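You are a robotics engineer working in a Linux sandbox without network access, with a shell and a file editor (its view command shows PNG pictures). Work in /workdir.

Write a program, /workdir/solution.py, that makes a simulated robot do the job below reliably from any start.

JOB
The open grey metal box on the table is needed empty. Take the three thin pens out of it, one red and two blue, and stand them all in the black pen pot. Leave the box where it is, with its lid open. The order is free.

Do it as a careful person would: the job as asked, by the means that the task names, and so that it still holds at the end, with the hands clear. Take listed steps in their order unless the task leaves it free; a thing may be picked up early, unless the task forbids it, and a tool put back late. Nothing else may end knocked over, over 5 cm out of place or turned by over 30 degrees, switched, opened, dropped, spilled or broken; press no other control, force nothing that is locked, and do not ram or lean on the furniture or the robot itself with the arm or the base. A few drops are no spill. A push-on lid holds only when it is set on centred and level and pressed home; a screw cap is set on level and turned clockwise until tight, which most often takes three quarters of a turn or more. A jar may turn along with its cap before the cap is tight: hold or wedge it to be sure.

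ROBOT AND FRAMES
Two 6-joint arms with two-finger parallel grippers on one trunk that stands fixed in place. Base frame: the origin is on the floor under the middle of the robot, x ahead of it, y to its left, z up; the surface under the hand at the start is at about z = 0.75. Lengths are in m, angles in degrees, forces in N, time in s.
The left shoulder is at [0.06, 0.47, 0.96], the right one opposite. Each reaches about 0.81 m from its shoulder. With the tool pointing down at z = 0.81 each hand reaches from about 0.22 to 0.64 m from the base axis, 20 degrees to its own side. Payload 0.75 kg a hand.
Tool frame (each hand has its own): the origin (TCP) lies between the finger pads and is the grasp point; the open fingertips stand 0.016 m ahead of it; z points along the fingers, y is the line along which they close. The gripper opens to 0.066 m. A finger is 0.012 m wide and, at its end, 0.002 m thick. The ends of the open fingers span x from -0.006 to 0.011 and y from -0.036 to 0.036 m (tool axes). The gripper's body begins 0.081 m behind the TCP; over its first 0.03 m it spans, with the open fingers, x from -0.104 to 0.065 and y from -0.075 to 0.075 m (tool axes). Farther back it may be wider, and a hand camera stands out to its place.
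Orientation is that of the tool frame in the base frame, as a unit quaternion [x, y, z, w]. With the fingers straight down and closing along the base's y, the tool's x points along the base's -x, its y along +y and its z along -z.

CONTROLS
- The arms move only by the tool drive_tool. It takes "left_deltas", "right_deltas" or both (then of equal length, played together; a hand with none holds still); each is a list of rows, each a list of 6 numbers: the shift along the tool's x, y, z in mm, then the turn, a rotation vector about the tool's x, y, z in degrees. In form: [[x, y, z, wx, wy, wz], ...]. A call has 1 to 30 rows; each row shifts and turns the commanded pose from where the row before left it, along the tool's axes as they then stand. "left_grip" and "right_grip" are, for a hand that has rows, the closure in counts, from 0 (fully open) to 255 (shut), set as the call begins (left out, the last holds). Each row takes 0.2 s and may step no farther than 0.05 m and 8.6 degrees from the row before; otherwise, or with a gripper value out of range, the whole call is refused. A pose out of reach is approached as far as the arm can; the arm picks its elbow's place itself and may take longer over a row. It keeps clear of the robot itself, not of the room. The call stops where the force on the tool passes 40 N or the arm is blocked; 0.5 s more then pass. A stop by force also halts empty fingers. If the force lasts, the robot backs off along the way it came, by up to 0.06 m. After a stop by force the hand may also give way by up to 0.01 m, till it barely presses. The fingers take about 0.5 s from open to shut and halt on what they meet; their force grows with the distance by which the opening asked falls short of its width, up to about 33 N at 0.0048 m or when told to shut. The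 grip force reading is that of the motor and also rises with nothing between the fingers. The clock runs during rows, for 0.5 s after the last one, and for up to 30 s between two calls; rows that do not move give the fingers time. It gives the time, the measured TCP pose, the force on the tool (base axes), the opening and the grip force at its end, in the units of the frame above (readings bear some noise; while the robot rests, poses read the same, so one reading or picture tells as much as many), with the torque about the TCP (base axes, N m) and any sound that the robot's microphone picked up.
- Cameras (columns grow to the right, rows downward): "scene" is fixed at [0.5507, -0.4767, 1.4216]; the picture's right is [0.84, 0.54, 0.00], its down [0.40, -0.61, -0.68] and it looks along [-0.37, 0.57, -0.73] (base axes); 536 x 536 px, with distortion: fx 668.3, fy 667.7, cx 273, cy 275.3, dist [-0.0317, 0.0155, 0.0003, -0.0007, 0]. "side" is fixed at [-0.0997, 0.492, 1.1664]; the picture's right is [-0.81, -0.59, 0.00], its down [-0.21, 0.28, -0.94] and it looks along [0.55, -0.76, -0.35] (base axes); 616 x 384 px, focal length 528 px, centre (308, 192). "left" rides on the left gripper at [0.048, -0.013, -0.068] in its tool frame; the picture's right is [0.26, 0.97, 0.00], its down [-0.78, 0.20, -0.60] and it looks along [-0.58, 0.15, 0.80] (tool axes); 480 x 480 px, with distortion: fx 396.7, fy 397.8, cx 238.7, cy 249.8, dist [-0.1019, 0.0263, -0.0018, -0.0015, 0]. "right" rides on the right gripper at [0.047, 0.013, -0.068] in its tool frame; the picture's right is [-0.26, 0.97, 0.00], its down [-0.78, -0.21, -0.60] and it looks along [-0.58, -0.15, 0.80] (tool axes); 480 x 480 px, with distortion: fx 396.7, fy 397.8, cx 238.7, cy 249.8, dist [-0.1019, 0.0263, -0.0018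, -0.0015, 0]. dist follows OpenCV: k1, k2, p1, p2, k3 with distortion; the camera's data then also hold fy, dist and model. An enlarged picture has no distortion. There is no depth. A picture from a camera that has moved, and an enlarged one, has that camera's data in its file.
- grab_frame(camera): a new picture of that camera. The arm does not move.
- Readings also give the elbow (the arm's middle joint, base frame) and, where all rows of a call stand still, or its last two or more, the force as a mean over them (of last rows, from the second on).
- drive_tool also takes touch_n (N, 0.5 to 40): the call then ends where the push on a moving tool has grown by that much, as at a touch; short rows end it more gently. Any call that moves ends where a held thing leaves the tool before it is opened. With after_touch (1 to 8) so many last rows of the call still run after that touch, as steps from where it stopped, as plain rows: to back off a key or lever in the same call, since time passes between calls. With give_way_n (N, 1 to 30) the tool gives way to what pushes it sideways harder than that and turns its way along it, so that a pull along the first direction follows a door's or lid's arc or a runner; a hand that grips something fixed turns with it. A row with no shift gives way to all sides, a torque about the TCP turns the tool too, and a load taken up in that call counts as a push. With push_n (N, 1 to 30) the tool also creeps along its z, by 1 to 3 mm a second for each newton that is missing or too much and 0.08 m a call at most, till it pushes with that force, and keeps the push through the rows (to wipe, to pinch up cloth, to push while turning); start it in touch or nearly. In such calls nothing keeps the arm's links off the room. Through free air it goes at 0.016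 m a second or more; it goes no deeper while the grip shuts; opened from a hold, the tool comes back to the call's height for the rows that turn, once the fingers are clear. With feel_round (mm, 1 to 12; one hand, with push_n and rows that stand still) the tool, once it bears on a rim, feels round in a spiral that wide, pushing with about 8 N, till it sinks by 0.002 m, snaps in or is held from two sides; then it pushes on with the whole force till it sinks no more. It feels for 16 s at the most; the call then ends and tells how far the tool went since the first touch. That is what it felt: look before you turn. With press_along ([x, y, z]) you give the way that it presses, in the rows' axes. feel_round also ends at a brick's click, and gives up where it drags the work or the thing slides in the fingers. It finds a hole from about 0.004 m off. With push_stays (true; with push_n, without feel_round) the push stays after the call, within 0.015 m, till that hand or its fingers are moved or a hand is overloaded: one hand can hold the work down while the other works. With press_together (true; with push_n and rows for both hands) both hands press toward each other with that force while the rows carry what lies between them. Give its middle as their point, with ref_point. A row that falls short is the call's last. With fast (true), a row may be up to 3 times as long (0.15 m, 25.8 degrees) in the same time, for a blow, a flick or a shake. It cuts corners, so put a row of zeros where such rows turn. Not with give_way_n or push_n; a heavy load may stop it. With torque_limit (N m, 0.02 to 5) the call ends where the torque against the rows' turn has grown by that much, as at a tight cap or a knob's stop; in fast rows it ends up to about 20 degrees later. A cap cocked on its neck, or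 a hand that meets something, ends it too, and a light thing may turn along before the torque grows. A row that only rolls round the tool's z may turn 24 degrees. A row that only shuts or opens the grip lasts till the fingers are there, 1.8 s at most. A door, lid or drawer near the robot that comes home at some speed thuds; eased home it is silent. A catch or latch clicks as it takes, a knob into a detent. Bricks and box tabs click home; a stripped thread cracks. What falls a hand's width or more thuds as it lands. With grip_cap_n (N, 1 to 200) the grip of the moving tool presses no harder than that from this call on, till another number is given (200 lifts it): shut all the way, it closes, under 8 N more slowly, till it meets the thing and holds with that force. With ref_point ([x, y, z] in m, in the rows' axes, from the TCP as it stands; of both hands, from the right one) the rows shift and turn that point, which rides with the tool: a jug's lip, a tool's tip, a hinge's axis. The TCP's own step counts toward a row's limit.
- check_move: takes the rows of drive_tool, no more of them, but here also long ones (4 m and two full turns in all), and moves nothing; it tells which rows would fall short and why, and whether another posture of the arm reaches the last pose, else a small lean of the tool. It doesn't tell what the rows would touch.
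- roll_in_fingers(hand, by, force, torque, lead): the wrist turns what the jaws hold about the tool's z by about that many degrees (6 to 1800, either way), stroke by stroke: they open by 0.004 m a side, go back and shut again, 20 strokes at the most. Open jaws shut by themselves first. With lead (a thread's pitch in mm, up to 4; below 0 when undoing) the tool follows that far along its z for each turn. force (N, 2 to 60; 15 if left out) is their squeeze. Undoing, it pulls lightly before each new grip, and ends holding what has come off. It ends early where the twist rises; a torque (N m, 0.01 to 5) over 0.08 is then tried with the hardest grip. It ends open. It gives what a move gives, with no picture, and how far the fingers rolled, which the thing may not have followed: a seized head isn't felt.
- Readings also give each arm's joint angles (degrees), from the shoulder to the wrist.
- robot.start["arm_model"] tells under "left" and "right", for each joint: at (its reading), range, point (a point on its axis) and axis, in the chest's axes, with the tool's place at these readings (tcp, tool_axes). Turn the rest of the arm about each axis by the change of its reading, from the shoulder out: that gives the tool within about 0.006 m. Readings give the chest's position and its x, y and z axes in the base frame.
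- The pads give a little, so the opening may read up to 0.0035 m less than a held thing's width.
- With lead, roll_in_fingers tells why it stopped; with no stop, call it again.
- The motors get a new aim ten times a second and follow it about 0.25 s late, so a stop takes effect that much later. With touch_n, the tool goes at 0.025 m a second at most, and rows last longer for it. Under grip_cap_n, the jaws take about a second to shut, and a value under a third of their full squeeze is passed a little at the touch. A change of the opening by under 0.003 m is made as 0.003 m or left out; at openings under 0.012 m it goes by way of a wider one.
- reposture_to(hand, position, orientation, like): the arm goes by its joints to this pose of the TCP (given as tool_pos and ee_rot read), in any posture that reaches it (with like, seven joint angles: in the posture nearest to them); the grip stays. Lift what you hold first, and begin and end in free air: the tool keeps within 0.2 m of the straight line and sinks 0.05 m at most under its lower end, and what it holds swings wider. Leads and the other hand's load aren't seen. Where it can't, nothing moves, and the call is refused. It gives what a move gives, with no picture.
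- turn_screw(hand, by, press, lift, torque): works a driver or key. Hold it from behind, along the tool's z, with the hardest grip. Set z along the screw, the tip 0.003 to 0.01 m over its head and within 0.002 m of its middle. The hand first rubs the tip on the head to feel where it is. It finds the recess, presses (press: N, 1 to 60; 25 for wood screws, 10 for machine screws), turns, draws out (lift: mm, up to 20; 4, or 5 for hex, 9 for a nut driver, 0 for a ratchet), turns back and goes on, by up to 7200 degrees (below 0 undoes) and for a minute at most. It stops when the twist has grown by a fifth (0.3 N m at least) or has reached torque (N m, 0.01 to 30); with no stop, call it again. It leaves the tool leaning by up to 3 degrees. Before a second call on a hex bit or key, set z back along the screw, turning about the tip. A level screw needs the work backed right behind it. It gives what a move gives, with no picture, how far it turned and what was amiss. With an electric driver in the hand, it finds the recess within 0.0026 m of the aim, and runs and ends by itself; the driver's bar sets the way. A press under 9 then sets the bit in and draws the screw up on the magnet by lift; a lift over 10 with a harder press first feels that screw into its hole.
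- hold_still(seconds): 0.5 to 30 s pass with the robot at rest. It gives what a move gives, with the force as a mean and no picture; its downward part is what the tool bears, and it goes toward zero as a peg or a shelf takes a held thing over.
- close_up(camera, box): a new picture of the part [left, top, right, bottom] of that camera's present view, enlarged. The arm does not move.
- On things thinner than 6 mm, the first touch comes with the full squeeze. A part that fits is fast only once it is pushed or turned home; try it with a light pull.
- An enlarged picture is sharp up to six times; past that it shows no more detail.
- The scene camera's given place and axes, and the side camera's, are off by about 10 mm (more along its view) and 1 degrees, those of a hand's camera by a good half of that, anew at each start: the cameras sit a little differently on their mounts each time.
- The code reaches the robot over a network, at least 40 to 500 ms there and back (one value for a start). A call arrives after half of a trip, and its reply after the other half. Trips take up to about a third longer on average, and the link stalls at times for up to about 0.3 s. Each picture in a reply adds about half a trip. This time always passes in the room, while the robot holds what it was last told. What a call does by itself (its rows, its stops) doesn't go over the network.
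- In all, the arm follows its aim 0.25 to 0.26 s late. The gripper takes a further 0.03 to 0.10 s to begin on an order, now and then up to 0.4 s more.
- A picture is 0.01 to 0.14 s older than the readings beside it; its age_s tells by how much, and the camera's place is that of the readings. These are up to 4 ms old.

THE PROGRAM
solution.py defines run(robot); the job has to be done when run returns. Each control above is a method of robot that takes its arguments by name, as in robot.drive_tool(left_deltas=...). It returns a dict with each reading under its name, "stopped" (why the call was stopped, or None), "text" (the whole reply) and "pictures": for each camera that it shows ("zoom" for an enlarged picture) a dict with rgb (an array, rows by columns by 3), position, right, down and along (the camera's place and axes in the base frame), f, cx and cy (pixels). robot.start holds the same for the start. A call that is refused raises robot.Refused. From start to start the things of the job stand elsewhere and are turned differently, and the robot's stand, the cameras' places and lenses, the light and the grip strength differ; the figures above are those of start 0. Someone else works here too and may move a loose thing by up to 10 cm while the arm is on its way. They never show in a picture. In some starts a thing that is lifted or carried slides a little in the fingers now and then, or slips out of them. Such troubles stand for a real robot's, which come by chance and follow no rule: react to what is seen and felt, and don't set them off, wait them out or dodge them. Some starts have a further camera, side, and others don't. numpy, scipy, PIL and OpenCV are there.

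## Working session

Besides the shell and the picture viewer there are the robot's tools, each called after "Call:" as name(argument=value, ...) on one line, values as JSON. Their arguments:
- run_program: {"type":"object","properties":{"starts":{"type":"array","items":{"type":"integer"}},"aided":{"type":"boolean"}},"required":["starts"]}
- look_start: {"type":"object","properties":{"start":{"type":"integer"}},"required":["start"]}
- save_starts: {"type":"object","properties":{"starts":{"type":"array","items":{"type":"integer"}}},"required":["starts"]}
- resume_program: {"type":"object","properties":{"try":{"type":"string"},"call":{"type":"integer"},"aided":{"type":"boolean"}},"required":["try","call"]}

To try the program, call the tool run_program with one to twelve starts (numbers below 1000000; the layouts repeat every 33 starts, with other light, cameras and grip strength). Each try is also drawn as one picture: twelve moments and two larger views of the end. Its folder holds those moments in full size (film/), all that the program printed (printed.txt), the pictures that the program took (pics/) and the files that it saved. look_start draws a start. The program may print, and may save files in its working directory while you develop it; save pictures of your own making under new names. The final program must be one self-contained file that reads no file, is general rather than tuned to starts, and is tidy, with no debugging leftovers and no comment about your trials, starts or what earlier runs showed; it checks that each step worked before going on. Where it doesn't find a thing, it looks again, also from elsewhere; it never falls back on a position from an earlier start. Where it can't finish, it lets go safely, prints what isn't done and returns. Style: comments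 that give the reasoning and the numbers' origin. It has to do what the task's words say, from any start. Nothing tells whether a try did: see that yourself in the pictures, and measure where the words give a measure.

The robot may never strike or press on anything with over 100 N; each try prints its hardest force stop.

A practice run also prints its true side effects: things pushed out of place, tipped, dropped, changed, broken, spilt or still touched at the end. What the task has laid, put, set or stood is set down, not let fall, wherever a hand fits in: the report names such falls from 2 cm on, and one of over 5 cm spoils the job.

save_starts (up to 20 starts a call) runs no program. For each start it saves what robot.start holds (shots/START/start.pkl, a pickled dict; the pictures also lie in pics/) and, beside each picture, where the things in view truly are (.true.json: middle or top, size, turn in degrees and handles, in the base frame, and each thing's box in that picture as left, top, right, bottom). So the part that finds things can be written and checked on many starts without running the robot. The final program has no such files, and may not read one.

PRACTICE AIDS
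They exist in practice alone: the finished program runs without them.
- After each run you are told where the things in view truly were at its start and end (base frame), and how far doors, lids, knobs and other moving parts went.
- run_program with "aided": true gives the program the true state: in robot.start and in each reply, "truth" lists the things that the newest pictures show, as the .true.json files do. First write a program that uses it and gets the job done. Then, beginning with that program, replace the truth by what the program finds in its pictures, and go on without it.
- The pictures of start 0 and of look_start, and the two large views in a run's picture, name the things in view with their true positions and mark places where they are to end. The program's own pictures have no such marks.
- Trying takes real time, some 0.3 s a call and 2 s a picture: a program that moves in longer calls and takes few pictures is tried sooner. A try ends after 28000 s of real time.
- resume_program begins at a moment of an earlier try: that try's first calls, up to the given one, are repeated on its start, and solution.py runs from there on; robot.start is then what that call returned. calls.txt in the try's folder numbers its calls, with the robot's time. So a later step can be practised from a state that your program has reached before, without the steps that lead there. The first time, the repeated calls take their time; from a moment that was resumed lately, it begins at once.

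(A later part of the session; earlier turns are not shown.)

```bash
cd /workdir; cat dev/src/c_arm.py dev/src/d_plan.py
```

```text
# ---------------------------------------------------------------------------- moving

class Trouble(Exception):
    """A step did not work; the job goes on from a fresh look at the table."""


# Links as in arm_model, with the arm straight up. Joints: waist, shoulder, elbow, roll, pitch, roll.
UPPER_ARM, FOREARM, WRIST_TO_TCP = np.array([0.0596, 0.0, 0.3]), 0.3, 0.2
# Inside the joints' ranges, and away from a straight wrist (where the rolls whirl) and
# a straight elbow (where joint friction reads as a force of 40 N and stops the arm).
JOINT_LOW = np.array([-120, -100, 40, -170, 10, -172]) * DEG
JOINT_HIGH = np.array([120, 66, 170, 170, 123, 172]) * DEG
# How far the command has to lead each joint to overcome its friction, going down and going up.
# These are typical values; each move corrects them.
FRICTION_LEAD = np.array([[-0.3, -1.8, -0.8, -0.5, -0.5, -0.5], [0.3, 0.9, 0.8, 0.5, 0.5, 0.5]]) * DEG
FULL_GAP = 0.066
# A pen weighs 0.1 N. Only the fingertips get round it, and a hard squeeze there can shoot it out.
GRIP_FORCE = 10


class Arm:
    """One arm, steered joint by joint through Cartesian rows. All poses here are as read."""

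    def __init__(self, robot, side):
        self.robot, self.side = robot, side
        start = robot.start
        self.shoulder = np.add(start['chest position'], start['arm_model'][side]['point'][1])
        self.leads, self.lead = FRICTION_LEAD.copy(), np.zeros(6)
        self.read(start)
        self.command = self.tool

    def read(self, reply):
        self.tool = frame(np.array(reply[self.side + '_tool_pos']),
                          Rotation.from_quat(reply[self.side + '_ee_rot']).as_matrix())
        self.joints = self.inverse(self.tool)
        self.gap = reply[self.side + '_finger_gap']

    def forward(self, joints):
        """The tool's frames and the elbow's places."""
        waist, shoulder, elbow, roll, pitch, spin = np.moveaxis(joints, -1, 0)
        upper = turn(Z, waist) @ turn(Y, shoulder)
        lower = upper @ turn(Y, elbow)
        axes = lower @ turn(Z, roll) @ turn(Y, pitch) @ turn(Z, spin)
        bend = self.shoulder + upper @ UPPER_ARM
        return frame(bend + FOREARM * lower[..., 2] + WRIST_TO_TCP * axes[..., 2], axes), bend

    def inverse(self, tools):
        """Joint angles, elbow up. Out of reach, the elbow's angle goes on falling below its range."""
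        x, y, z = np.moveaxis(tools[..., :3, 3] - WRIST_TO_TCP * tools[..., :3, 2] - self.shoulder, -1, 0)
        upper, kink = np.linalg.norm(UPPER_ARM), np.arctan2(UPPER_ARM[0], UPPER_ARM[2])
        cosine = (x * x + y * y + z * z - upper ** 2 - FOREARM ** 2) / (2 * upper * FOREARM)
        bend = np.arccos(np.clip(cosine, -1, 1)) - np.maximum(cosine - 1, 0)
        waist = np.arctan2(y, x)
        shoulder = np.arctan2(np.hypot(x, y), z) - kink \
            - np.arctan2(FOREARM * np.sin(bend), upper + FOREARM * np.cos(bend))
        wrist = turn(Y, -shoulder - bend - kink) @ turn(Z, -waist) @ tools[..., :3, :3]
        return np.stack([waist, shoulder, bend + kink, np.arctan2(wrist[..., 1, 2], wrist[..., 0, 2]),
                         np.arccos(np.clip(wrist[..., 2, 2], -1, 1)),
                         np.arctan2(wrist[..., 2, 1], -wrist[..., 2, 0])], -1)

    def follow(self, path, step=0.025, pressing=False):
        """Go through these joint angles. Returns why the robot stopped early, or None."""
        rows, last, run = [], self.joints, np.zeros(6)
        for goal in path:
            change = goal - last
            run = np.where(run * change < 0, 0, run) + change  # since the joint last turned round
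            self.lead = np.select([run < -0.15 * DEG, run > 0.15 * DEG], self.leads, self.lead)
            rows += self.rows_to(self.forward(goal + self.lead)[0], step)
            last = goal
        stopped = self.drive(rows + [[0] * 6])  # the last row lets the soft joints come to rest
        if not stopped and not pressing:
            # A joint that was still sliding at the end shows its present friction.
            self.lead = self.inverse(self.command) - self.joints
            sliding = np.array([run < -1.5 * DEG, run > 1.5 * DEG])
            self.leads = np.where(sliding, FRICTION_LEAD * np.clip(self.lead / FRICTION_LEAD, 0, 3), self.leads)
        return stopped

    def rows_to(self, tool, step):
        """Equal rows from the commanded pose to a new one, well within a row's 8.6 deg."""
        shift = tool[:3, 3] - self.command[:3, 3]
        twist = Rotation.from_matrix(self.command[:3, :3].T @ tool[:3, :3]).as_rotvec()
        count = int(max(np.linalg.norm(shift) / step, np.linalg.norm(twist) / (8 * DEG))) + 1
        rows = []
        for index in range(count):
            axes = self.command[:3, :3] @ Rotation.from_rotvec(twist * index / count).as_matrix()
            rows.append(np.r_[shift @ axes * 1000 / count, twist / DEG / count].tolist())
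        self.command = tool
        return rows

    def drive(self, rows, **options):
        for first in range(0, len(rows), 30):
            reply = self.robot.drive_tool(**{self.side + '_deltas': rows[first:first + 30]}, **options)
            self.read(reply)
            if reply['stopped']:
                self.command, self.lead = self.tool, np.zeros(6)
                return reply['stopped']
        return None

    def set_gap(self, gap):
        # Six still rows cover the fingers' 1 s and their late start.
        self.drive([[0] * 6] * 6, grip_cap_n=GRIP_FORCE, **{self.side + '_grip': round(255 * (1 - gap / FULL_GAP))})


def joint_margin(joints):
    return np.minimum(joints - JOINT_LOW, JOINT_HIGH - joints).min(-1)


def hand_spheres(gap):
    """Centres (tool axes) and radii that cover the hand, with room for errors of aim."""
    spheres = []
    for side in (1, -1):
        front, front_edge, back, back_edge = finger_edges(gap, side)
        for length in (0.0, 0.012, 0.024, 0.036, 0.05, 0.065):
            outer = side * (gap / 2 + 0.002 + min(0.4 * length, 0.019))
            for x, _, z in (front + length * front_edge, back + length * back_edge):
                spheres.append([x, outer, z, 0.003 + 0.05 * length])
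        spheres.append([0.004, side * gap / 4, 0.011, 0.004])  # nothing else may come between the fingers
    spheres += [[0, y, -0.10, 0.04] for y in (-0.045, 0, 0.045)]  # the fingers' rail
    spheres += [[0.052, 0, -0.085, 0.03], [0, 0, -0.15, 0.05], [0, 0, -0.2, 0.05]]  # camera, motor, wrist
    spheres += [[-0.082, 0, z, 0.042] for z in (-0.105, -0.125)]  # the housing at the hand's back
    return np.array(spheres)


def pen_spheres():
    return np.array([[x, 0, 0, PEN_RADIUS] for x in np.linspace(-PEN_HALF, PEN_HALF, 13)])


def hold_frame(tilt, place):
    """The frame of a pen in the tool's, when taken off a flat surface at this place along it.

    The tool leans by the tilt toward the pen's tip, and its lowest corner touches the surface.
    """
    axes = turn(Y, tilt - np.pi)
    along, up = axes[..., 0], axes[..., 2]
    front, _, back, _ = finger_edges(0.0, 0)
    height = np.minimum(up @ front, up @ back) + PEN_RADIUS
    return frame(up * height[..., None] + along * (along @ (front + back) / 2 - place)[..., None], axes)


# ---------------------------------------------------------------------------- planning

IMPOSSIBLE = 100.0
PICK_GAP, RELEASE_GAP = 0.032, 0.024  # a pen is 0.010 thick; the rest is room for errors of aim
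PICK_LOOKS = (0.13, 0.06)  # from nearer, the box's wall hides the pen
# To reach a pen at a wall, the hand leans as much as a finger's back slopes, with a gap so narrow
# that the upper fingertip still gets behind the pen. It then sweeps the pen to where it can straighten.
SWEEP_LEAN, SWEEP_GAP, SWEEP = 27 * DEG, 0.019, 0.035
LIFT = 0.08  # clears the box's rim by 3 cm
HOVER = 0.055  # the tip's height over the pot's rim: a pen upright in the pot stands out by 0.046
REST_LEAN = 35 * DEG  # of a pen that reaches from the pot's wall to the opposite rim
RETREAT = 0.11  # from here the hand's camera sees the whole pot between the open fingers
# The table may stand in a corner. Its walls are no nearer than the ends of the robot's platform
# and the table's depth, and things may stand along the one at the back, a 0.12 m basket among them.
WALL_Y, WALL_X, CLUTTER_X, CLUTTER_TOP = 0.61, 0.80, 0.55, TABLE + 0.13
TABLE_FRONT = 0.30  # the table reaches at least this near, since it lies under the hands at rest

# The tool's tilt toward the pen's tip, the place along the pen, and the tool's lean sideways.
GRASP_RANGE = np.array([[0 * DEG, -0.050, -18 * DEG], [35 * DEG, -0.005, 18 * DEG]])
# A pen that is only to be laid elsewhere may be taken in more ways.
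ANY_GRASP = np.array([[-35 * DEG, -0.055, -30 * DEG], [40 * DEG, 0.045, 30 * DEG]])
# The hand's bearing from the pot, the pen's lean away from the hand and sideways, and the tip's place.
STAND_RANGE = np.array([[-1.7 * np.pi, 0 * DEG, -25 * DEG, -0.026, -0.026],
                        [1.7 * np.pi, 28 * DEG, 25 * DEG, 0.026, 0.026]])
# Place and heading of a pen that is laid down, and the leans of the laying and the taking tool.
LAY_RANGE = np.array([[TABLE_FRONT + PEN_HALF, -0.25, -110 * DEG, -18 * DEG, -15 * DEG],
                      [CLUTTER_X, 0.25, 110 * DEG, 18 * DEG, 15 * DEG]])


def optimise(cost, bounds, count=2000):
    """Minimise a cost of many candidates at once by narrowing random search."""
    random = np.random.default_rng(0)
    low, high = np.array(bounds)
    candidates = random.uniform(low, high, (2 * count, len(low)))
    for scatter in (0.15, 0.1, 0.06, 0.03, 0.015):
        best = candidates[np.argsort(cost(candidates))[:20]]
        noise = random.normal(size=(count // 2, len(low))) * scatter * (high - low)
        candidates = np.r_[best, np.clip(np.resize(best, noise.shape) + noise, low, high)]
    costs = cost(candidates)
    return candidates[costs.argmin()], costs.min()


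def strain(room, ample):
    """Cost of having little room: 0 if it is ample, 1 if there is none, impossible below that."""
    return np.maximum(1 - room / ample, 0) ** 2 + IMPOSSIBLE * (room < 0)


def surface_tool(pen, hold, lean):
    """The tool's frame at a pen that lies on a surface."""
    return pen @ frame(np.zeros(3), turn(X, lean)) @ np.linalg.inv(hold)


def way_out(tool):
    """Tool frames that lead away from a pen stood in the pot, rising so that the fingers do not drag the rim."""
    return [shifted(backed_off(tool, distance), 0.015 * Z) for distance in (0.01, RETREAT)]


def leaning_pen(bearing, lean):
    """The frame (from the pot's origin) of a pen that leans toward a bearing, across the pot's middle."""
    axes = turn(Z, bearing) @ turn(Y, np.pi / 2 + lean)
    return frame((POT_RIM + POT_FLOOR) / 2 * Z - (PEN_HALF - (POT_RIM - POT_FLOOR) / 2 / np.cos(lean))[..., None] * axes[..., 0], axes)


class Planner:
    """Chooses poses that the arms reach with room to spare. All poses here are true ones."""

    def __init__(self, belief):
        self.belief = belief
        self.lying = {}  # name in the belief: colour
        self.standing = []  # colour and frame (from the pot's origin) of each pen put into the pot
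        self.seen_in_pot = Counter()  # the colours that showed there at the last look
        self.blocked = []  # bearings from which the hand did not get a pen down into the pot

    def missing(self):
        return PENS - self.seen_in_pot

    def room(self, points, radii):
        """The least distance of spheres from the box, the pot, the robot's platform and clutter."""
        x, y, z = np.moveaxis(points, -1, 0)
        distances = [block_distance((x, -1, 0.19), (z, -1, 0.835)), WALL_Y - abs(y), WALL_X - x]
        if 'box' in self.belief and 'pot' in self.belief:
            in_box, from_pot = to_local(self.belief['box'], points), points - self.belief['pot'][:3]
            # Where the box, the pot or a pen was seen, and just round it, there is no clutter.
            free = [block_distance((x, CLUTTER_X, 9), (z, -1, CLUTTER_TOP)),
                    (BOX_HALF + 0.03 - abs(in_box[..., :2])).min(-1), 0.08 - np.hypot(from_pot[..., 0], from_pot[..., 1])]
            free += [0.07 - np.hypot(x - self.belief[name][0], y - self.belief[name][1]) for name in self.lying]
            distances += [box_distance(in_box), pot_distance(from_pot), np.max(free, 0)]
        else:
            distances.append(z - (TABLE + 0.24))  # as tall as the lid, wherever that may be
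        return (np.min(distances, 0) - radii).min(-1)

    def arm_room(self, arm, joints, spheres):
        tools, elbows = arm.forward(joints)
        points = carried(tools, spheres[:, :3])
        wrists = backed_off(tools, WRIST_TO_TCP)[..., :3, 3]
        forearm = np.stack([share * elbows + (1 - share) * wrists for share in (0.2, 0.4)], -2)
        over_table = (points[..., 2] - spheres[:, 3] - TABLE)[..., spheres[:, 2] < -0.06].min(-1)
        return np.min([self.room(points, spheres[:, 3]), self.room(forearm, 0.05), over_table], 0)

    def room_from_pens(self, spheres, frames, pens):
        room = np.ones(frames.shape[:-2])
        for pen in pens:
            points = carried(np.linalg.inv(pen) @ frames, spheres[:, :3])
            room = np.minimum(room, (pen_distance(points) - spheres[:, 3]).min(-1))
        return room

    def standing_frames(self):
        return [shifted(pen, self.belief['pot'][:3]) for _, pen in self.standing]

    def lying_frames(self, but=None):
        return [frame_of(self.belief[name]) for name in self.lying if name != but]

    def over_box(self, points, margin=0.0):
        return (abs(to_local(self.belief['box'], points)[..., :2]) < BOX_HALF + margin).all(-1)

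    def rest_height(self, points):
        """The height of a pen's axis when it lies at these places: in the box or on the table."""
        return TABLE + PEN_RADIUS + BOX_FLOOR * self.over_box(points)

    def overhang(self, pens):
        """Cost of carrying a pen so near the robot that there may be no table under it."""
        front = min(self.belief['box'][0] - BOX_HALF[0], self.belief['pot'][0] - POT_RADIUS, TABLE_FRONT)
        return np.maximum(front + 0.02 - pens[..., 0, 3], 0) / 0.1

    def course_cost(self, arm, tools, gap, ample):
        """Cost of going straight from each of these tool frames (first axis) to the next."""
        joints = arm.inverse(tools)
        whirl = abs(np.diff(joints, axis=0)).max((0, -1), initial=0)  # a roll would pass its stop
        # Some degrees are kept in hand, since the true pose differs from the reading.
        return (strain(joint_margin(joints).min(0) - 4 * DEG, 14 * DEG) + IMPOSSIBLE * (whirl > 90 * DEG)
                + strain(self.arm_room(arm, joints, hand_spheres(gap)).min(0), ample))

    def surface_cost(self, arm, pen, hold, lean, others):
        """Cost of taking a pen from a surface, or of laying it there."""
        tool = surface_tool(pen, hold, lean)
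        tools = np.array([backed_off(tool, PICK_LOOKS[0]), backed_off(tool, 0.03), tool, shifted(tool, LIFT * Z)])
        return (self.course_cost(arm, tools, PICK_GAP, 0.008)
                + np.minimum(strain(self.room_from_pens(hand_spheres(PICK_GAP), tool, others) + 0.004, 0.012), 3)
                + 0.5 * (lean / (15 * DEG)) ** 2)  # leaning lifts one finger off the surface

    def grasp_cost(self, arm, name, grasp):
        return self.surface_cost(arm, frame_of(self.belief[name]), hold_frame(grasp[..., 0], grasp[..., 1]),
                                 grasp[..., 2], self.lying_frames(name))

    def stand_pen(self, stand):
        """The frame of a pen that stands on the pot's floor."""
        bearing, away, sideways, x, y = np.moveaxis(stand, -1, 0)
        axes = turn(Z, bearing) @ turn(X, sideways) @ turn(Y, np.pi / 2 - away)
        tip = self.belief['pot'][:3] + np.stack([x, y, np.full_like(x, POT_FLOOR)], -1)
        return frame(tip - PEN_HALF * axes[..., 0], axes)

    def stand_tools(self, hold, stand):
        """Tool frames over the pot and at the end of the way in."""
        pen = self.stand_pen(stand)
        tool = pen @ np.linalg.inv(hold)
        tip, rim = carried(pen, PEN_HALF * X[None])[..., 0, :], self.belief['pot'][:3] + POT_RIM * Z
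        # The tip starts halfway between the pot's middle and its own place, so as to miss the rim.
        return shifted(tool, (rim - tip) * [0.5, 0.5, 1] + HOVER * Z), tool

    def stand_cost(self, arm, hold, stand):
        (hover, tool), others = self.stand_tools(hold, stand), self.standing_frames()
        way_in = np.array([share * hover + (1 - share) * tool for share in (0.8, 0.6, 0.4, 0.2, 0)]) @ hold
        pen, hand = pen_spheres(), hand_spheres(RELEASE_GAP)
        raised, far = way_out(tool)
        near = np.array([tool, raised, backed_off(raised, 0.025)])
        # Other pens give way to the held one, but a finger on a pen's end would lever it out.
        return (self.course_cost(arm, np.array([hover, tool, far]), RELEASE_GAP, 0.014)
                + strain(self.room(carried(way_in, pen[:, :3]), PEN_RADIUS).min(0) - 0.003, 0.012)
                + 8 * np.maximum(1 - self.room_from_pens(hand, near, others).min(0) / 0.012, 0) ** 2
                + np.maximum(1 - self.room_from_pens(pen, way_in, others).min(0) / 0.010, 0) ** 2
                # A pen that leans falls on to the rim's far side, out of the way of the next one.
                + strain(stand[..., 1], 20 * DEG)
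                + sum(3 * np.maximum(np.cos(stand[..., 0] - bearing), 0) ** 8 for bearing in self.blocked))

    def laid_pen(self, lay):
        place = np.stack([lay[..., 0], lay[..., 1], np.zeros_like(lay[..., 0])], -1)
        return frame(place + Z * self.rest_height(place)[..., None], turn(Z, lay[..., 2]))

    def takers(self, arms):
        """For each arm its best hold for standing a pen in the pot, and what that costs."""
        plans = [optimise(lambda each: self.stand_cost(arm, hold_frame(each[:, 0], each[:, 1]), each[:, 2:]),
                          np.c_[GRASP_RANGE[:, :2], STAND_RANGE]) for arm in arms]
        return [(arm, hold_frame(*best[:2]), cost) for arm, (best, cost) in zip(arms, plans)]

    def lay_cost(self, arm, hold, lay, takers, others):
        """Cost of laying a pen down, and of taking it anew with a hold that suits the pot."""
        pen, spheres = self.laid_pen(lay), pen_spheres()
        then = [self.surface_cost(taker, pen, new_hold, lay[:, 4], others) + cost for taker, new_hold, cost in takers]
        return (self.surface_cost(arm, pen, hold, lay[:, 3], others) + np.min(then or [0], 0)
                + strain(self.room(carried(pen, spheres[:, :3]), PEN_RADIUS) - 0.01, 0.02)
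                + strain(self.room_from_pens(spheres, pen, others) - 0.02, 0.02))

    def plan_pick(self, arm, name, takers=None):
        """The best grasp for standing the pen in the pot or, given takers, for laying it in their reach."""
        def cost(each):
            hold, rest = hold_frame(each[:, 0], each[:, 1]), each[:, 3:]
            return self.grasp_cost(arm, name, each) + (
                self.lay_cost(arm, hold, rest, takers, self.lying_frames(name)) if takers else self.stand_cost(arm, hold, rest))

        best, least = optimise(cost, np.c_[ANY_GRASP, LAY_RANGE] if takers else np.c_[GRASP_RANGE, STAND_RANGE])
        return best[:3], least

    def swept(self, name, grasp, share=1.0):
        """The frame of a pen that is swept toward the side that the hand leans to."""
        pen = frame_of(self.belief[name])
        return shifted(pen, -np.sign(grasp[..., 2:]) * share * SWEEP * pen[:3, 1])

    def plan_sweep(self, arm, name):
        """The best grasp for a pen that lies close beside a wall or another pen."""
        def cost(grasp):
            pen, hold, lean = self.swept(name, grasp), hold_frame(grasp[:, 0], grasp[:, 1]), grasp[:, 2]
            way = np.stack([self.swept(name, grasp, share)[:, :3, 3] for share in (0.25, 0.5, 0.75)], 1)
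            return (self.surface_cost(arm, pen, hold, lean, []) + IMPOSSIBLE * (self.room(way, PEN_RADIUS) < 0)
                    + self.surface_cost(arm, pen, hold, lean / 3, self.lying_frames(name))
                    + (grasp[:, 1] / PEN_HALF) ** 2)  # pushed near its middle, the pen turns least

        return min((optimise(cost, np.c_[ANY_GRASP[:, :2], [lean, lean]], 300) for lean in (SWEEP_LEAN, -SWEEP_LEAN)),
                   key=lambda plan: plan[1])

    def plan_stand(self, arm, hold, near=None):
        """The best way to stand a held pen in the pot; near an earlier one, if that is given."""
        bounds = STAND_RANGE.copy()
        if near is not None:
            bounds[:, 0] = near[0] - 15 * DEG, near[0] + 15 * DEG
        return optimise(lambda each: self.stand_cost(arm, hold, each), bounds)

    def looking(self, arm, target, aim):
        """Tool frames from which the hand's camera has a point between the open fingers.

        An aim is the camera's place and the hand's turn about the line of sight.
        """
        eye, sight = aim[..., :3], unit(np.array([-0.45, 0, 1]))
        x, y, z = np.moveaxis(target - eye, -1, 0)
        pitch = np.arctan2(np.hypot(x, y), z) - np.arctan2(sight[0], sight[2])
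        axes = turn(Z, np.arctan2(y, x)) @ turn(Y, pitch) @ turn(sight, aim[..., 3])
        return frame(eye - axes @ arm.eye, axes)

    def plan_view(self, arm, target):
        """A tool frame from which the hand's camera looks steeply down on a point."""
        def cost(aims):
            tools, offset = self.looking(arm, target, aims), aims[:, :3] - target
            return (self.course_cost(arm, tools[None], FULL_GAP, 0.05) - 3 * unit(offset)[:, 2] + 3 * offset[:, 2]
                    + 0.1 * np.linalg.norm(arm.inverse(tools) - arm.joints, axis=-1))

        best, least = optimise(cost, np.c_[target + [[-0.25, -0.25, 0.28], [0.25, 0.25, 0.45]], [-np.pi, np.pi]], 500)
        return self.looking(arm, target, best), least

    def plan_park(self, arm, target, eye):
        """A high tool frame on the arm's own side, looking at a point and least blocking a fixed eye."""
        sights = unit(np.array(list(itertools.product((0.3, 0.45, 0.6), np.linspace(-0.35, 0.35, 8), [TABLE]))) - eye)

        def cost(aims):
            tools = self.looking(arm, target, aims)
            joints, places = arm.inverse(tools), tools[:, :3, 3]
            chain = [places, backed_off(tools, WRIST_TO_TCP)[:, :3, 3], arm.forward(joints)[1], arm.shoulder + 0 * places]
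            points = np.concatenate([np.linspace(a, b, 4) for a, b in zip(chain, chain[1:])]) - eye
            misses = np.linalg.norm(np.cross(points[:, :, None], sights), axis=-1).min(0)
            return (self.course_cost(arm, tools[None], FULL_GAP, 0.03) + np.maximum(1 - misses / 0.12, 0).mean(-1)
                    + np.maximum(1 - np.linalg.norm(points, axis=-1).min(0) / 0.2, 0) + 0.1 * abs(aims[:, 3])
                    + np.maximum(0.4 - abs(places[:, 1]), 0) * 5)  # leaves the table to the other arm

        side = np.sign(arm.shoulder[1])
        bounds = np.sort([[0.2, side * 0.35, 1.1, -1.5], [0.42, side * 0.5, 1.2, 1.5]], 0)
        return self.looking(arm, target, optimise(cost, bounds, 300)[0])

    def plan_route(self, arm, goal, hold):
        """Joint angles from here to a goal, by way of two raised poses, wide of everything."""
        ends, spheres = np.array([arm.joints, goal]), hand_spheres(arm.gap)
        if hold is not None:
            spheres = np.r_[spheres, np.c_[carried(hold, pen_spheres()[::3, :3]), [0.01] * 5]]

        def room_at(joints):
            tools = arm.forward(joints)[0]
            return np.min([self.arm_room(arm, joints, spheres), tools[..., 2, 3] - TABLE - 0.05,
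                           self.room_from_pens(spheres, tools, self.standing_frames())], 0)

        # The ends are given, so only less room than there is at the ends counts against a route.
        least_room = min(room_at(ends).min() - 0.004, 0.012)

        def corners(each):
            ways = [arm.inverse(shifted(arm.forward(end)[0], each[..., 3 * i:3 * i + 3])) for i, end in enumerate(ends)]
            return np.array([ends[0] + 0 * ways[0], *ways, ends[1] + 0 * ways[0]])

        def cost(each):
            stops = corners(each)
            path = np.concatenate([np.linspace(a, b, n) for a, b, n in zip(stops, stops[1:], (4, 16, 4))])
            tools, room = arm.forward(path)[0], room_at(path)
            total = (10 * strain(room - least_room, 0.03).mean(0) + IMPOSSIBLE * (room.min(0) < least_room)
                     + IMPOSSIBLE * (joint_margin(stops[1:3]).min(0) < joint_margin(ends).min().clip(max=0))
                     + np.linalg.norm(np.diff(stops, axis=0), axis=-1).sum(0)
                     + 3 * np.linalg.norm(np.diff(tools[..., :3, 3], axis=0), axis=-1).sum(0))
            return total if hold is None else total + 3 * self.overhang(tools @ hold).max(0)

        best, least = optimise(cost, [[-0.1, -0.1, 0] * 2, [0.1, 0.1, 0.2] * 2], 160)
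        if least >= IMPOSSIBLE:
            raise Trouble('there is no clear way for the arm')
        stops = corners(best)
        # Steps of at most 4 deg a joint keep the tool's straight rows close to this path.
        return np.concatenate([np.linspace(a, b, int(abs(b - a).max() / (4 * DEG)) + 2)[1:]
                               for a, b in zip(stops, stops[1:])])
```

```bash
cd /workdir; sed -n 1,340p dev/src/e_job.py
```

```text
# ---------------------------------------------------------------------------- finding things

def spread(x, y, z, roll, pitch, yaw):
    """Standard deviations of a pose, given in mm and deg."""
    return np.array([x / 1000, y / 1000, z / 1000, roll * DEG, pitch * DEG, yaw * DEG])


# As the robot's description gives them.
FIXED_ERROR, HAND_ERROR = spread(9, 9, 9, 1, 1, 1), spread(7, 7, 7, 3.5, 3.5, 3.5)
MOUNT_ERROR, MOVED = spread(6, 4, 7, 0.5, 0.5, 0.5), spread(55, 55, 0.5, 0.1, 0.1, 10)
EXACT, NUDGED = spread(*[0.01] * 6), spread(4, 4, 0, 0, 0, 1.5)
# Between the pads a pen can slide along itself and swivel, but hardly move sideways.
IN_FINGERS = spread(8, 1.5, 3, 0.1, 7, 2.5)
# Heights of the barrel's two ends when a pen lies across another one or on the box's rim.
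PROPS = np.array([[0.015, 0.005], [0.005, 0.015], [0.042, 0.015], [0.015, 0.042], [0.05, 0.05]])

Found = namedtuple('Found', 'match guess sigma')


def axes_in(picture):
    return Rotation.from_matrix(np.c_[picture['right'], picture['down'], picture['along']]).as_matrix()


def is_good(match):
    # Things in plain view reach a share of 0.7 to 1; outlines laid on anything else stay under 0.5.
    return match.share > 0.55 and match.score > 5


def best_of(finds):
    return max(finds, key=lambda found: found.match.score)


def pen_pose(middle, way):
    return np.r_[middle, 0, -np.arcsin(unit(way)[2]), np.arctan2(way[1], way[0])]


class Eyes:
    """Takes pictures and keeps the belief up to date with them."""

    def __init__(self, robot, table):
        self.robot, self.table, self.belief = robot, table, table.belief
        self.fixed = [name for name in ('scene', 'side') if name in robot.start['pictures']]
        for name in self.fixed:
            self.belief.start(name, 0, FIXED_ERROR)
        for side in ('left', 'right'):
            self.belief.start(side, 0, HAND_ERROR)

    def grab(self, camera):
        return self.robot.grab_frame(camera=camera)['pictures'][camera]

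    def calibrate(self, arm):
        """Find where the hand's camera truly sits, from the outline of the fingers."""
        belief, found = Belief(), 0
        belief.start('mount', 0, MOUNT_ERROR)
        belief.start('fingers', 0, EXACT)
        for gap in (0.03, 0.045, 0.022, 0.038):
            arm.set_gap(gap)
            picture = self.grab(arm.side)
            eye = np.array(picture['position'], float)
            view = View(picture, 'mount', eye, axes_in(picture), eye).within(arm.tool)
            match = Matcher(view, lambda eye, _: finger_outline(eye, arm.gap),
                            *belief.pair('mount', 'fingers')[1:]).best(8000)
            if match.share > 0.8:
                belief.absorb('mount', 'fingers', match)
                found += 1
            if found == 2:
                break
        arm.eye, arm.eye_axes = view.true_pose(belief['mount'])

    def fixed_view(self, camera):
        picture = self.grab(camera)
        eye = np.array(picture['position'], float)
        return View(picture, camera, eye, axes_in(picture), eye)

    def hand_view(self, arm):
        """A picture of the hand's camera, without what the fingers cover."""
        camera = arm.tool @ frame(arm.eye, arm.eye_axes)
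        view = View(self.grab(arm.side), arm.side, camera[:3, 3], camera[:3, :3], arm.tool[:3, 3])
        for side in (1, -1):
            front, front_edge, back, back_edge = finger_edges(arm.gap, side)
            corners = [front, back, front + 0.07 * front_edge, back + 0.075 * back_edge,
                       front + 0.07 * front_edge * [1, 0.2, 1]]
            view.cover(view.pixels(np.zeros(12), carried(arm.tool, np.array(corners))))
        return view

    def still_views(self, arms):
        """Views of the fixed cameras and of these parked hands."""
        yield from map(self.fixed_view, self.fixed)
        yield from map(self.hand_view, arms)

    def pixels(self, view, points):
        return view.pixels(np.r_[self.belief[view.camera], np.zeros(6)], points)

    def unhidden(self, outline_of):
        """An outline without the parts that the box hides."""
        def shape(eye, pose):
            outline = outline_of(eye)
            if 'box' not in self.belief:
                return outline
            points, eye = (to_local(self.belief['box'], to_world(pose, each)) for each in (outline.points, eye))
            return outline.without(behind_box(points, eye))
        return shape

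    def pen_shape(self, colour):
        return self.unhidden(lambda eye: pen_outline(eye, colour))

    def fit(self, view, name, shape):
        return Matcher(view, shape, *self.belief.pair(view.camera, name)[1:]).best(2500)

    def seek(self, view, shape, guess, sigma, samples=2500):
        """Look for a thing afresh, round a guess of its pose."""
        trial = copy.deepcopy(self.belief)
        trial.start('new', guess, sigma)
        return Found(Matcher(view, shape, *trial.pair(view.camera, 'new')[1:]).best(samples), guess, sigma)

    def adopt(self, view, name, found):
        self.belief.start(name, found.guess, found.sigma)
        self.belief.absorb(view.camera, name, found.match)

    def find(self, view, name, far=True):
        """Whether box or pot shows: where it was, where it may have been moved to, or (at first) anywhere."""
        shape = self.unhidden(pot_outline) if name == 'pot' else lambda eye, _: box_outline(eye)
        if name in self.belief:
            near = self.fit(view, name, shape)
            moved = self.seek(view, shape, self.belief[name], MOVED, 6000) if far and near.share < 0.8 else None
            if moved and is_good(moved.match) and moved.match.score > max(near.score + 5, 10):
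                self.adopt(view, name, moved)
                return True
            if is_good(near):
                self.belief.absorb(view.camera, name, near)
            return is_good(near)
        places = np.array(list(itertools.product((0.35, 0.5), np.arange(-0.3, 0.31, 0.15), [TABLE])))
        places = places[lookup(view.open, self.pixels(view, places)) > 0]
        for yaw in np.array([0, 35, -35, 70, -70] if name == 'box' else [0]) * DEG if len(places) else []:
            found = best_of(self.seek(view, shape, np.r_[place, 0, 0, yaw], MOVED, 6000) for place in places)
            # Once more round the result, so that the guess does not pull it aside.
            found = self.seek(view, shape, found.match.mean[6:] * [1, 1, 0, 0, 0, 1] + [0, 0, TABLE, 0, 0, 0], MOVED, 6000)
            if is_good(found.match) and found.match.score > 14:
                self.adopt(view, name, found)
                return True
        return False

    def streaks(self, view, colour):
        """The ends of the streaks of a colour, as they would lie at the height of the box's floor."""
        pot = self.belief['pot'][:3]
        grid = np.stack(np.meshgrid(np.arange(0.15, 0.8, 0.001), np.arange(-0.6, 0.6, 0.001), [TABLE + 0.009]), -1)[:, :, 0]
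        outside_pot = copy.copy(view)
        outside_pot.open = view.open.copy()
        ring = turn(Z, np.arange(12) * 30 * DEG) @ X
        outside_pot.cover(self.pixels(view, pot + np.r_[ring * POT_RADIUS, ring * (POT_RADIUS + 0.012) + 0.13 * Z]))
        mask = lookup(outside_pot.coloured(colour), self.pixels(view, grid))
        mask = cv2.morphologyEx(mask, cv2.MORPH_CLOSE, np.ones((7, 7)))  # bridges the steel ring
        _, labels, stats, _ = cv2.connectedComponentsWithStats(mask)
        for label in np.flatnonzero((stats[:, 4] > 120) & (stats[:, 4] < 2500)):  # a barrel is 800 square mm
            points = grid[labels == label]
            middle = points.mean(0)
            along = np.linalg.svd(points - middle, full_matrices=False)[2][0]
            reach, width = (points - middle) @ along, np.ptp(points @ np.cross(Z, along))
            if 0.004 < width < 0.025 and 1.5 * width < np.ptp(reach) < 0.14:
                yield middle + np.outer([reach.min(), reach.max()], along)

    def explain(self, view, colour, ends):
        """The pen that best explains a streak: a flat one, or else one that is propped up."""
        eye, shape = view.true_pose(self.belief[view.camera])[0], self.pen_shape(colour)
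        level = self.table.rest_height(ends.mean(0))

        def seek(ends, heights, sigma):
            start, end = eye + (ends - eye) * ((level + heights - eye[2]) / (ends[:, 2] - eye[2]))[:, None]
            # A streak that is too short may be any part of the barrel.
            doubt = 12 + 500 * abs(BARREL_END - BARREL_START - np.linalg.norm(end - start))
            middle = (start + end - unit(end - start) * (BARREL_START + BARREL_END)) / 2
            return self.seek(view, shape, pen_pose(middle, end - start), sigma + spread(doubt, doubt, 0, 0.1, 0, 7))

        def crosses_wall(found):
            tips = to_world(found.match.mean[6:], PEN_CORNERS * X)
            return self.table.over_box(tips, -0.008).any() and not self.table.over_box(tips, 0.004).all()

        flat = max((seek(way, np.zeros(2), spread(0, 0, 0.7, 0, 0.5, 0)) for way in (ends, ends[::-1])),
                   key=lambda found: found.match.score - 8 * crosses_wall(found))
        if flat.match.share > 0.8 or self.table.over_box(ends, 0.08).sum() == 0:
            return flat
        propped = best_of(seek(way, heights, spread(0, 0, 10, 0, 8, 0)) for way in (ends, ends[::-1]) for heights in PROPS)
        return propped if propped.match.score > flat.match.score + 2 else flat

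    def lying_pens(self, view, colour):
        finds = (self.explain(view, colour, ends) for ends in self.streaks(view, colour))
        return [found for found in finds if is_good(found.match) and found.match.share > 0.62]

    def find_pens(self, view):
        """Look anew for the pens that are not in the pot."""
        self.table.lying.clear()
        for colour in self.table.missing():
            for number, found in enumerate(self.lying_pens(view, colour)):
                self.table.lying[f'{colour} {number}'] = colour
                self.adopt(view, f'{colour} {number}', found)

    def track_pen(self, view, name):
        """Whether a lying pen shows: where it was, or else near there."""
        def distance(place):
            return np.linalg.norm(place - self.belief[name][:3])

        lying = self.table.lying
        self.belief.loosen(name, NUDGED)
        match = self.fit(view, name, self.pen_shape(lying[name]))
        if is_good(match) and match.share > 0.8:
            self.belief.absorb(view.camera, name, match)
            return True
        finds = [found for found in self.lying_pens(view, lying[name]) if distance(found.match.mean[6:9]) < 0.13]
        if finds:
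            self.adopt(view, name, min(finds, key=lambda found: distance(found.match.mean[6:9])))
            for twin in [each for each in lying if each != name and distance(self.belief[each][:3]) < 0.02]:
                del lying[twin]
        return bool(finds)

    def measure_hold(self, view, held):
        """How the pen sits in the fingers now, or None. The pen is then left out of the view."""
        pen = held.arm.tool @ held.hold
        match = Matcher(view.within(pen), lambda eye, _: pen_outline(eye, held.colour), np.zeros(12),
                        np.diag(np.r_[spread(0.5, 0.5, 0.5, 0.1, 0.1, 0.1), IN_FINGERS] ** 2)).best(4000)
        if match.share < 0.7 or match.score < 2:  # the fingers hide much of the pen
            return None
        view.cover(view.pixels(np.zeros(12), carried(pen @ frame_of(match.mean[6:]), PEN_CORNERS)))
        return held.hold @ frame_of(match.mean[6:])

    def track_held(self, view, held):
        """Whether the held pen shows in another camera's view. If so, it tells the hand's error."""
        origin = frame(held.arm.tool[:3, 3], np.eye(3))
        pen = np.linalg.inv(origin) @ held.arm.tool @ held.hold

        def shape(eye, _):
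            outline = pen_outline(carried(np.linalg.inv(pen), eye[None])[0], held.colour)
            outline.points, outline.along = carried(pen, outline.points), outline.along @ pen[:3, :3].T
            return outline

        match = self.fit(view.within(origin), held.arm.side, shape)
        if is_good(match):
            self.belief.absorb(view.camera, held.arm.side, match)
        return is_good(match)

    def pens_in_pot(self, view, colours):
        """Colour and frame (from the pot's origin) of as many of these pens as show in the pot."""
        pot, pens = self.belief['pot'][:3], []
        poses = leaning_pen(np.arange(8) * 45 * DEG, np.array([[REST_LEAN], [8 * DEG]])).reshape(-1, 4, 4)
        barrel = np.array([x * X + 0.003 * out for x in np.linspace(BARREL_START, RING, 8) for out in (Y, Z, -Y, -Z)])
        for colour in colours:
            finds = [self.seek(view, lambda eye, _: pen_outline(eye, colour), pen_pose(pot + pose[:3, 3], pose[:3, 0]),
                               spread(10, 10, 3, 0.1, 8, 22)) for pose in poses]
            # The mesh and the other pens offer edges enough, so the barrel's colour has to be there too.
            finds = [found for found in finds if found.match.score > 4
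                     and lookup(view.coloured(colour), view.pixels(found.match.mean, barrel)).mean() > 0.4]
            if finds:
                state = best_of(finds).match.mean
                view.cover(view.pixels(state, PEN_CORNERS), margin=0)
                pens.append((colour, shifted(frame_of(state[6:]), -pot)))
        return pens


# ---------------------------------------------------------------------------- the job

Held = namedtuple('Held', 'arm colour hold tries')
ATTEMPTS = 18  # three pens, each perhaps laid down on the way, and a dozen troubles
PATIENCE = 3  # tries of the same thing in the same way


class Job:
    def __init__(self, robot):
        self.robot, self.belief = robot, Belief()
        self.table = Planner(self.belief)
        self.eyes = Eyes(robot, self.table)
        self.arms = [Arm(robot, 'left'), Arm(robot, 'right')]
        self.parked = {}  # arm: the point that its camera looks at
        self.held = None
        self.failures = []  # arm and place of each pick that failed

    # ---- moving

    def other(self, arm):
        return self.arms[arm is self.arms[0]]

    def true_tool(self, arm):
        error = self.belief[arm.side]
        return frame(arm.tool[:3, 3] + error[:3], axes_of(error) @ arm.tool[:3, :3])

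    def move(self, arm, path, **options):
        before = arm.joints
        self.parked.pop(arm, None)
        stopped = arm.follow(path, **options)
        # The hand's error changes with posture: by about 3 mm and 1 deg over half a radian.
        self.belief.fade(arm.side, 0.997 * np.exp(-((arm.joints - before) ** 2).sum() / 4), HAND_ERROR)
        if stopped:
            raise Trouble(f'the {arm.side} arm was stopped: {stopped}')

    def travel(self, arm, tool):
        """Go to a distant tool frame, where the hand's error is not known yet."""
        hold = self.held.hold if self.held and self.held.arm is arm else None
        self.move(arm, self.table.plan_route(arm, arm.inverse(tool), hold), step=0.045)

    def straight_path(self, arm, tool):
        """Joint angles that take the true tool straight to a frame, or None if it can't get there so."""
        error = self.belief[arm.side]
        shift = tool[:3, 3] - error[:3] - arm.tool[:3, 3]
        twist = Rotation.from_matrix(axes_of(error).T @ tool[:3, :3] @ arm.tool[:3, :3].T).as_rotvec()
        count = int(max(np.linalg.norm(shift) / 0.015, np.linalg.norm(twist) / (3 * DEG))) + 1
        shares = np.linspace(0, 1, count + 1)[1:, None]
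        path = arm.inverse(frame(arm.tool[:3, 3] + shares * shift,
                                 Rotation.from_rotvec(shares * twist).as_matrix() @ arm.tool[:3, :3]))
        steady = abs(np.diff(np.r_[[arm.joints], path], axis=0)).max() < 40 * DEG
        return path if steady and joint_margin(path).min() > -5 * DEG else None

    def slide(self, arm, tool, pressing=False):
        path = self.straight_path(arm, tool)
        if path is None:
            raise Trouble(f'the {arm.side} arm is at the end of its reach')
        self.move(arm, path, pressing=pressing)

    def approach(self, arm, tool):
        """Go to a frame: straight if it is near, else by a planned route. Returns whether it was near."""
        near = are_near(self.true_tool(arm), tool, 0.045, 25 * DEG) and self.straight_path(arm, tool) is not None
        (self.slide if near else self.travel)(arm, tool)
        return near

    def press(self, arm, tool, depth):
        """Aim at a frame's place, but just so far below the height that the hand has."""
        self.slide(arm, shifted(tool, (self.true_tool(arm)[2, 3] - tool[2, 3] - depth) * Z), pressing=True)

    def lower(self, arm, tools):
        """Go down through these frames till the hand is held up. Returns its height over the last one.

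        The arm is a spring of about 1 N/mm. It may lag by 9 mm in free air too, but then it follows on.
        """
        def height():
            return self.true_tool(arm)[2, 3]

        def follows(tool):
            before = height()
            self.slide(arm, tool, pressing=True)
            return height() < before - 0.002
```

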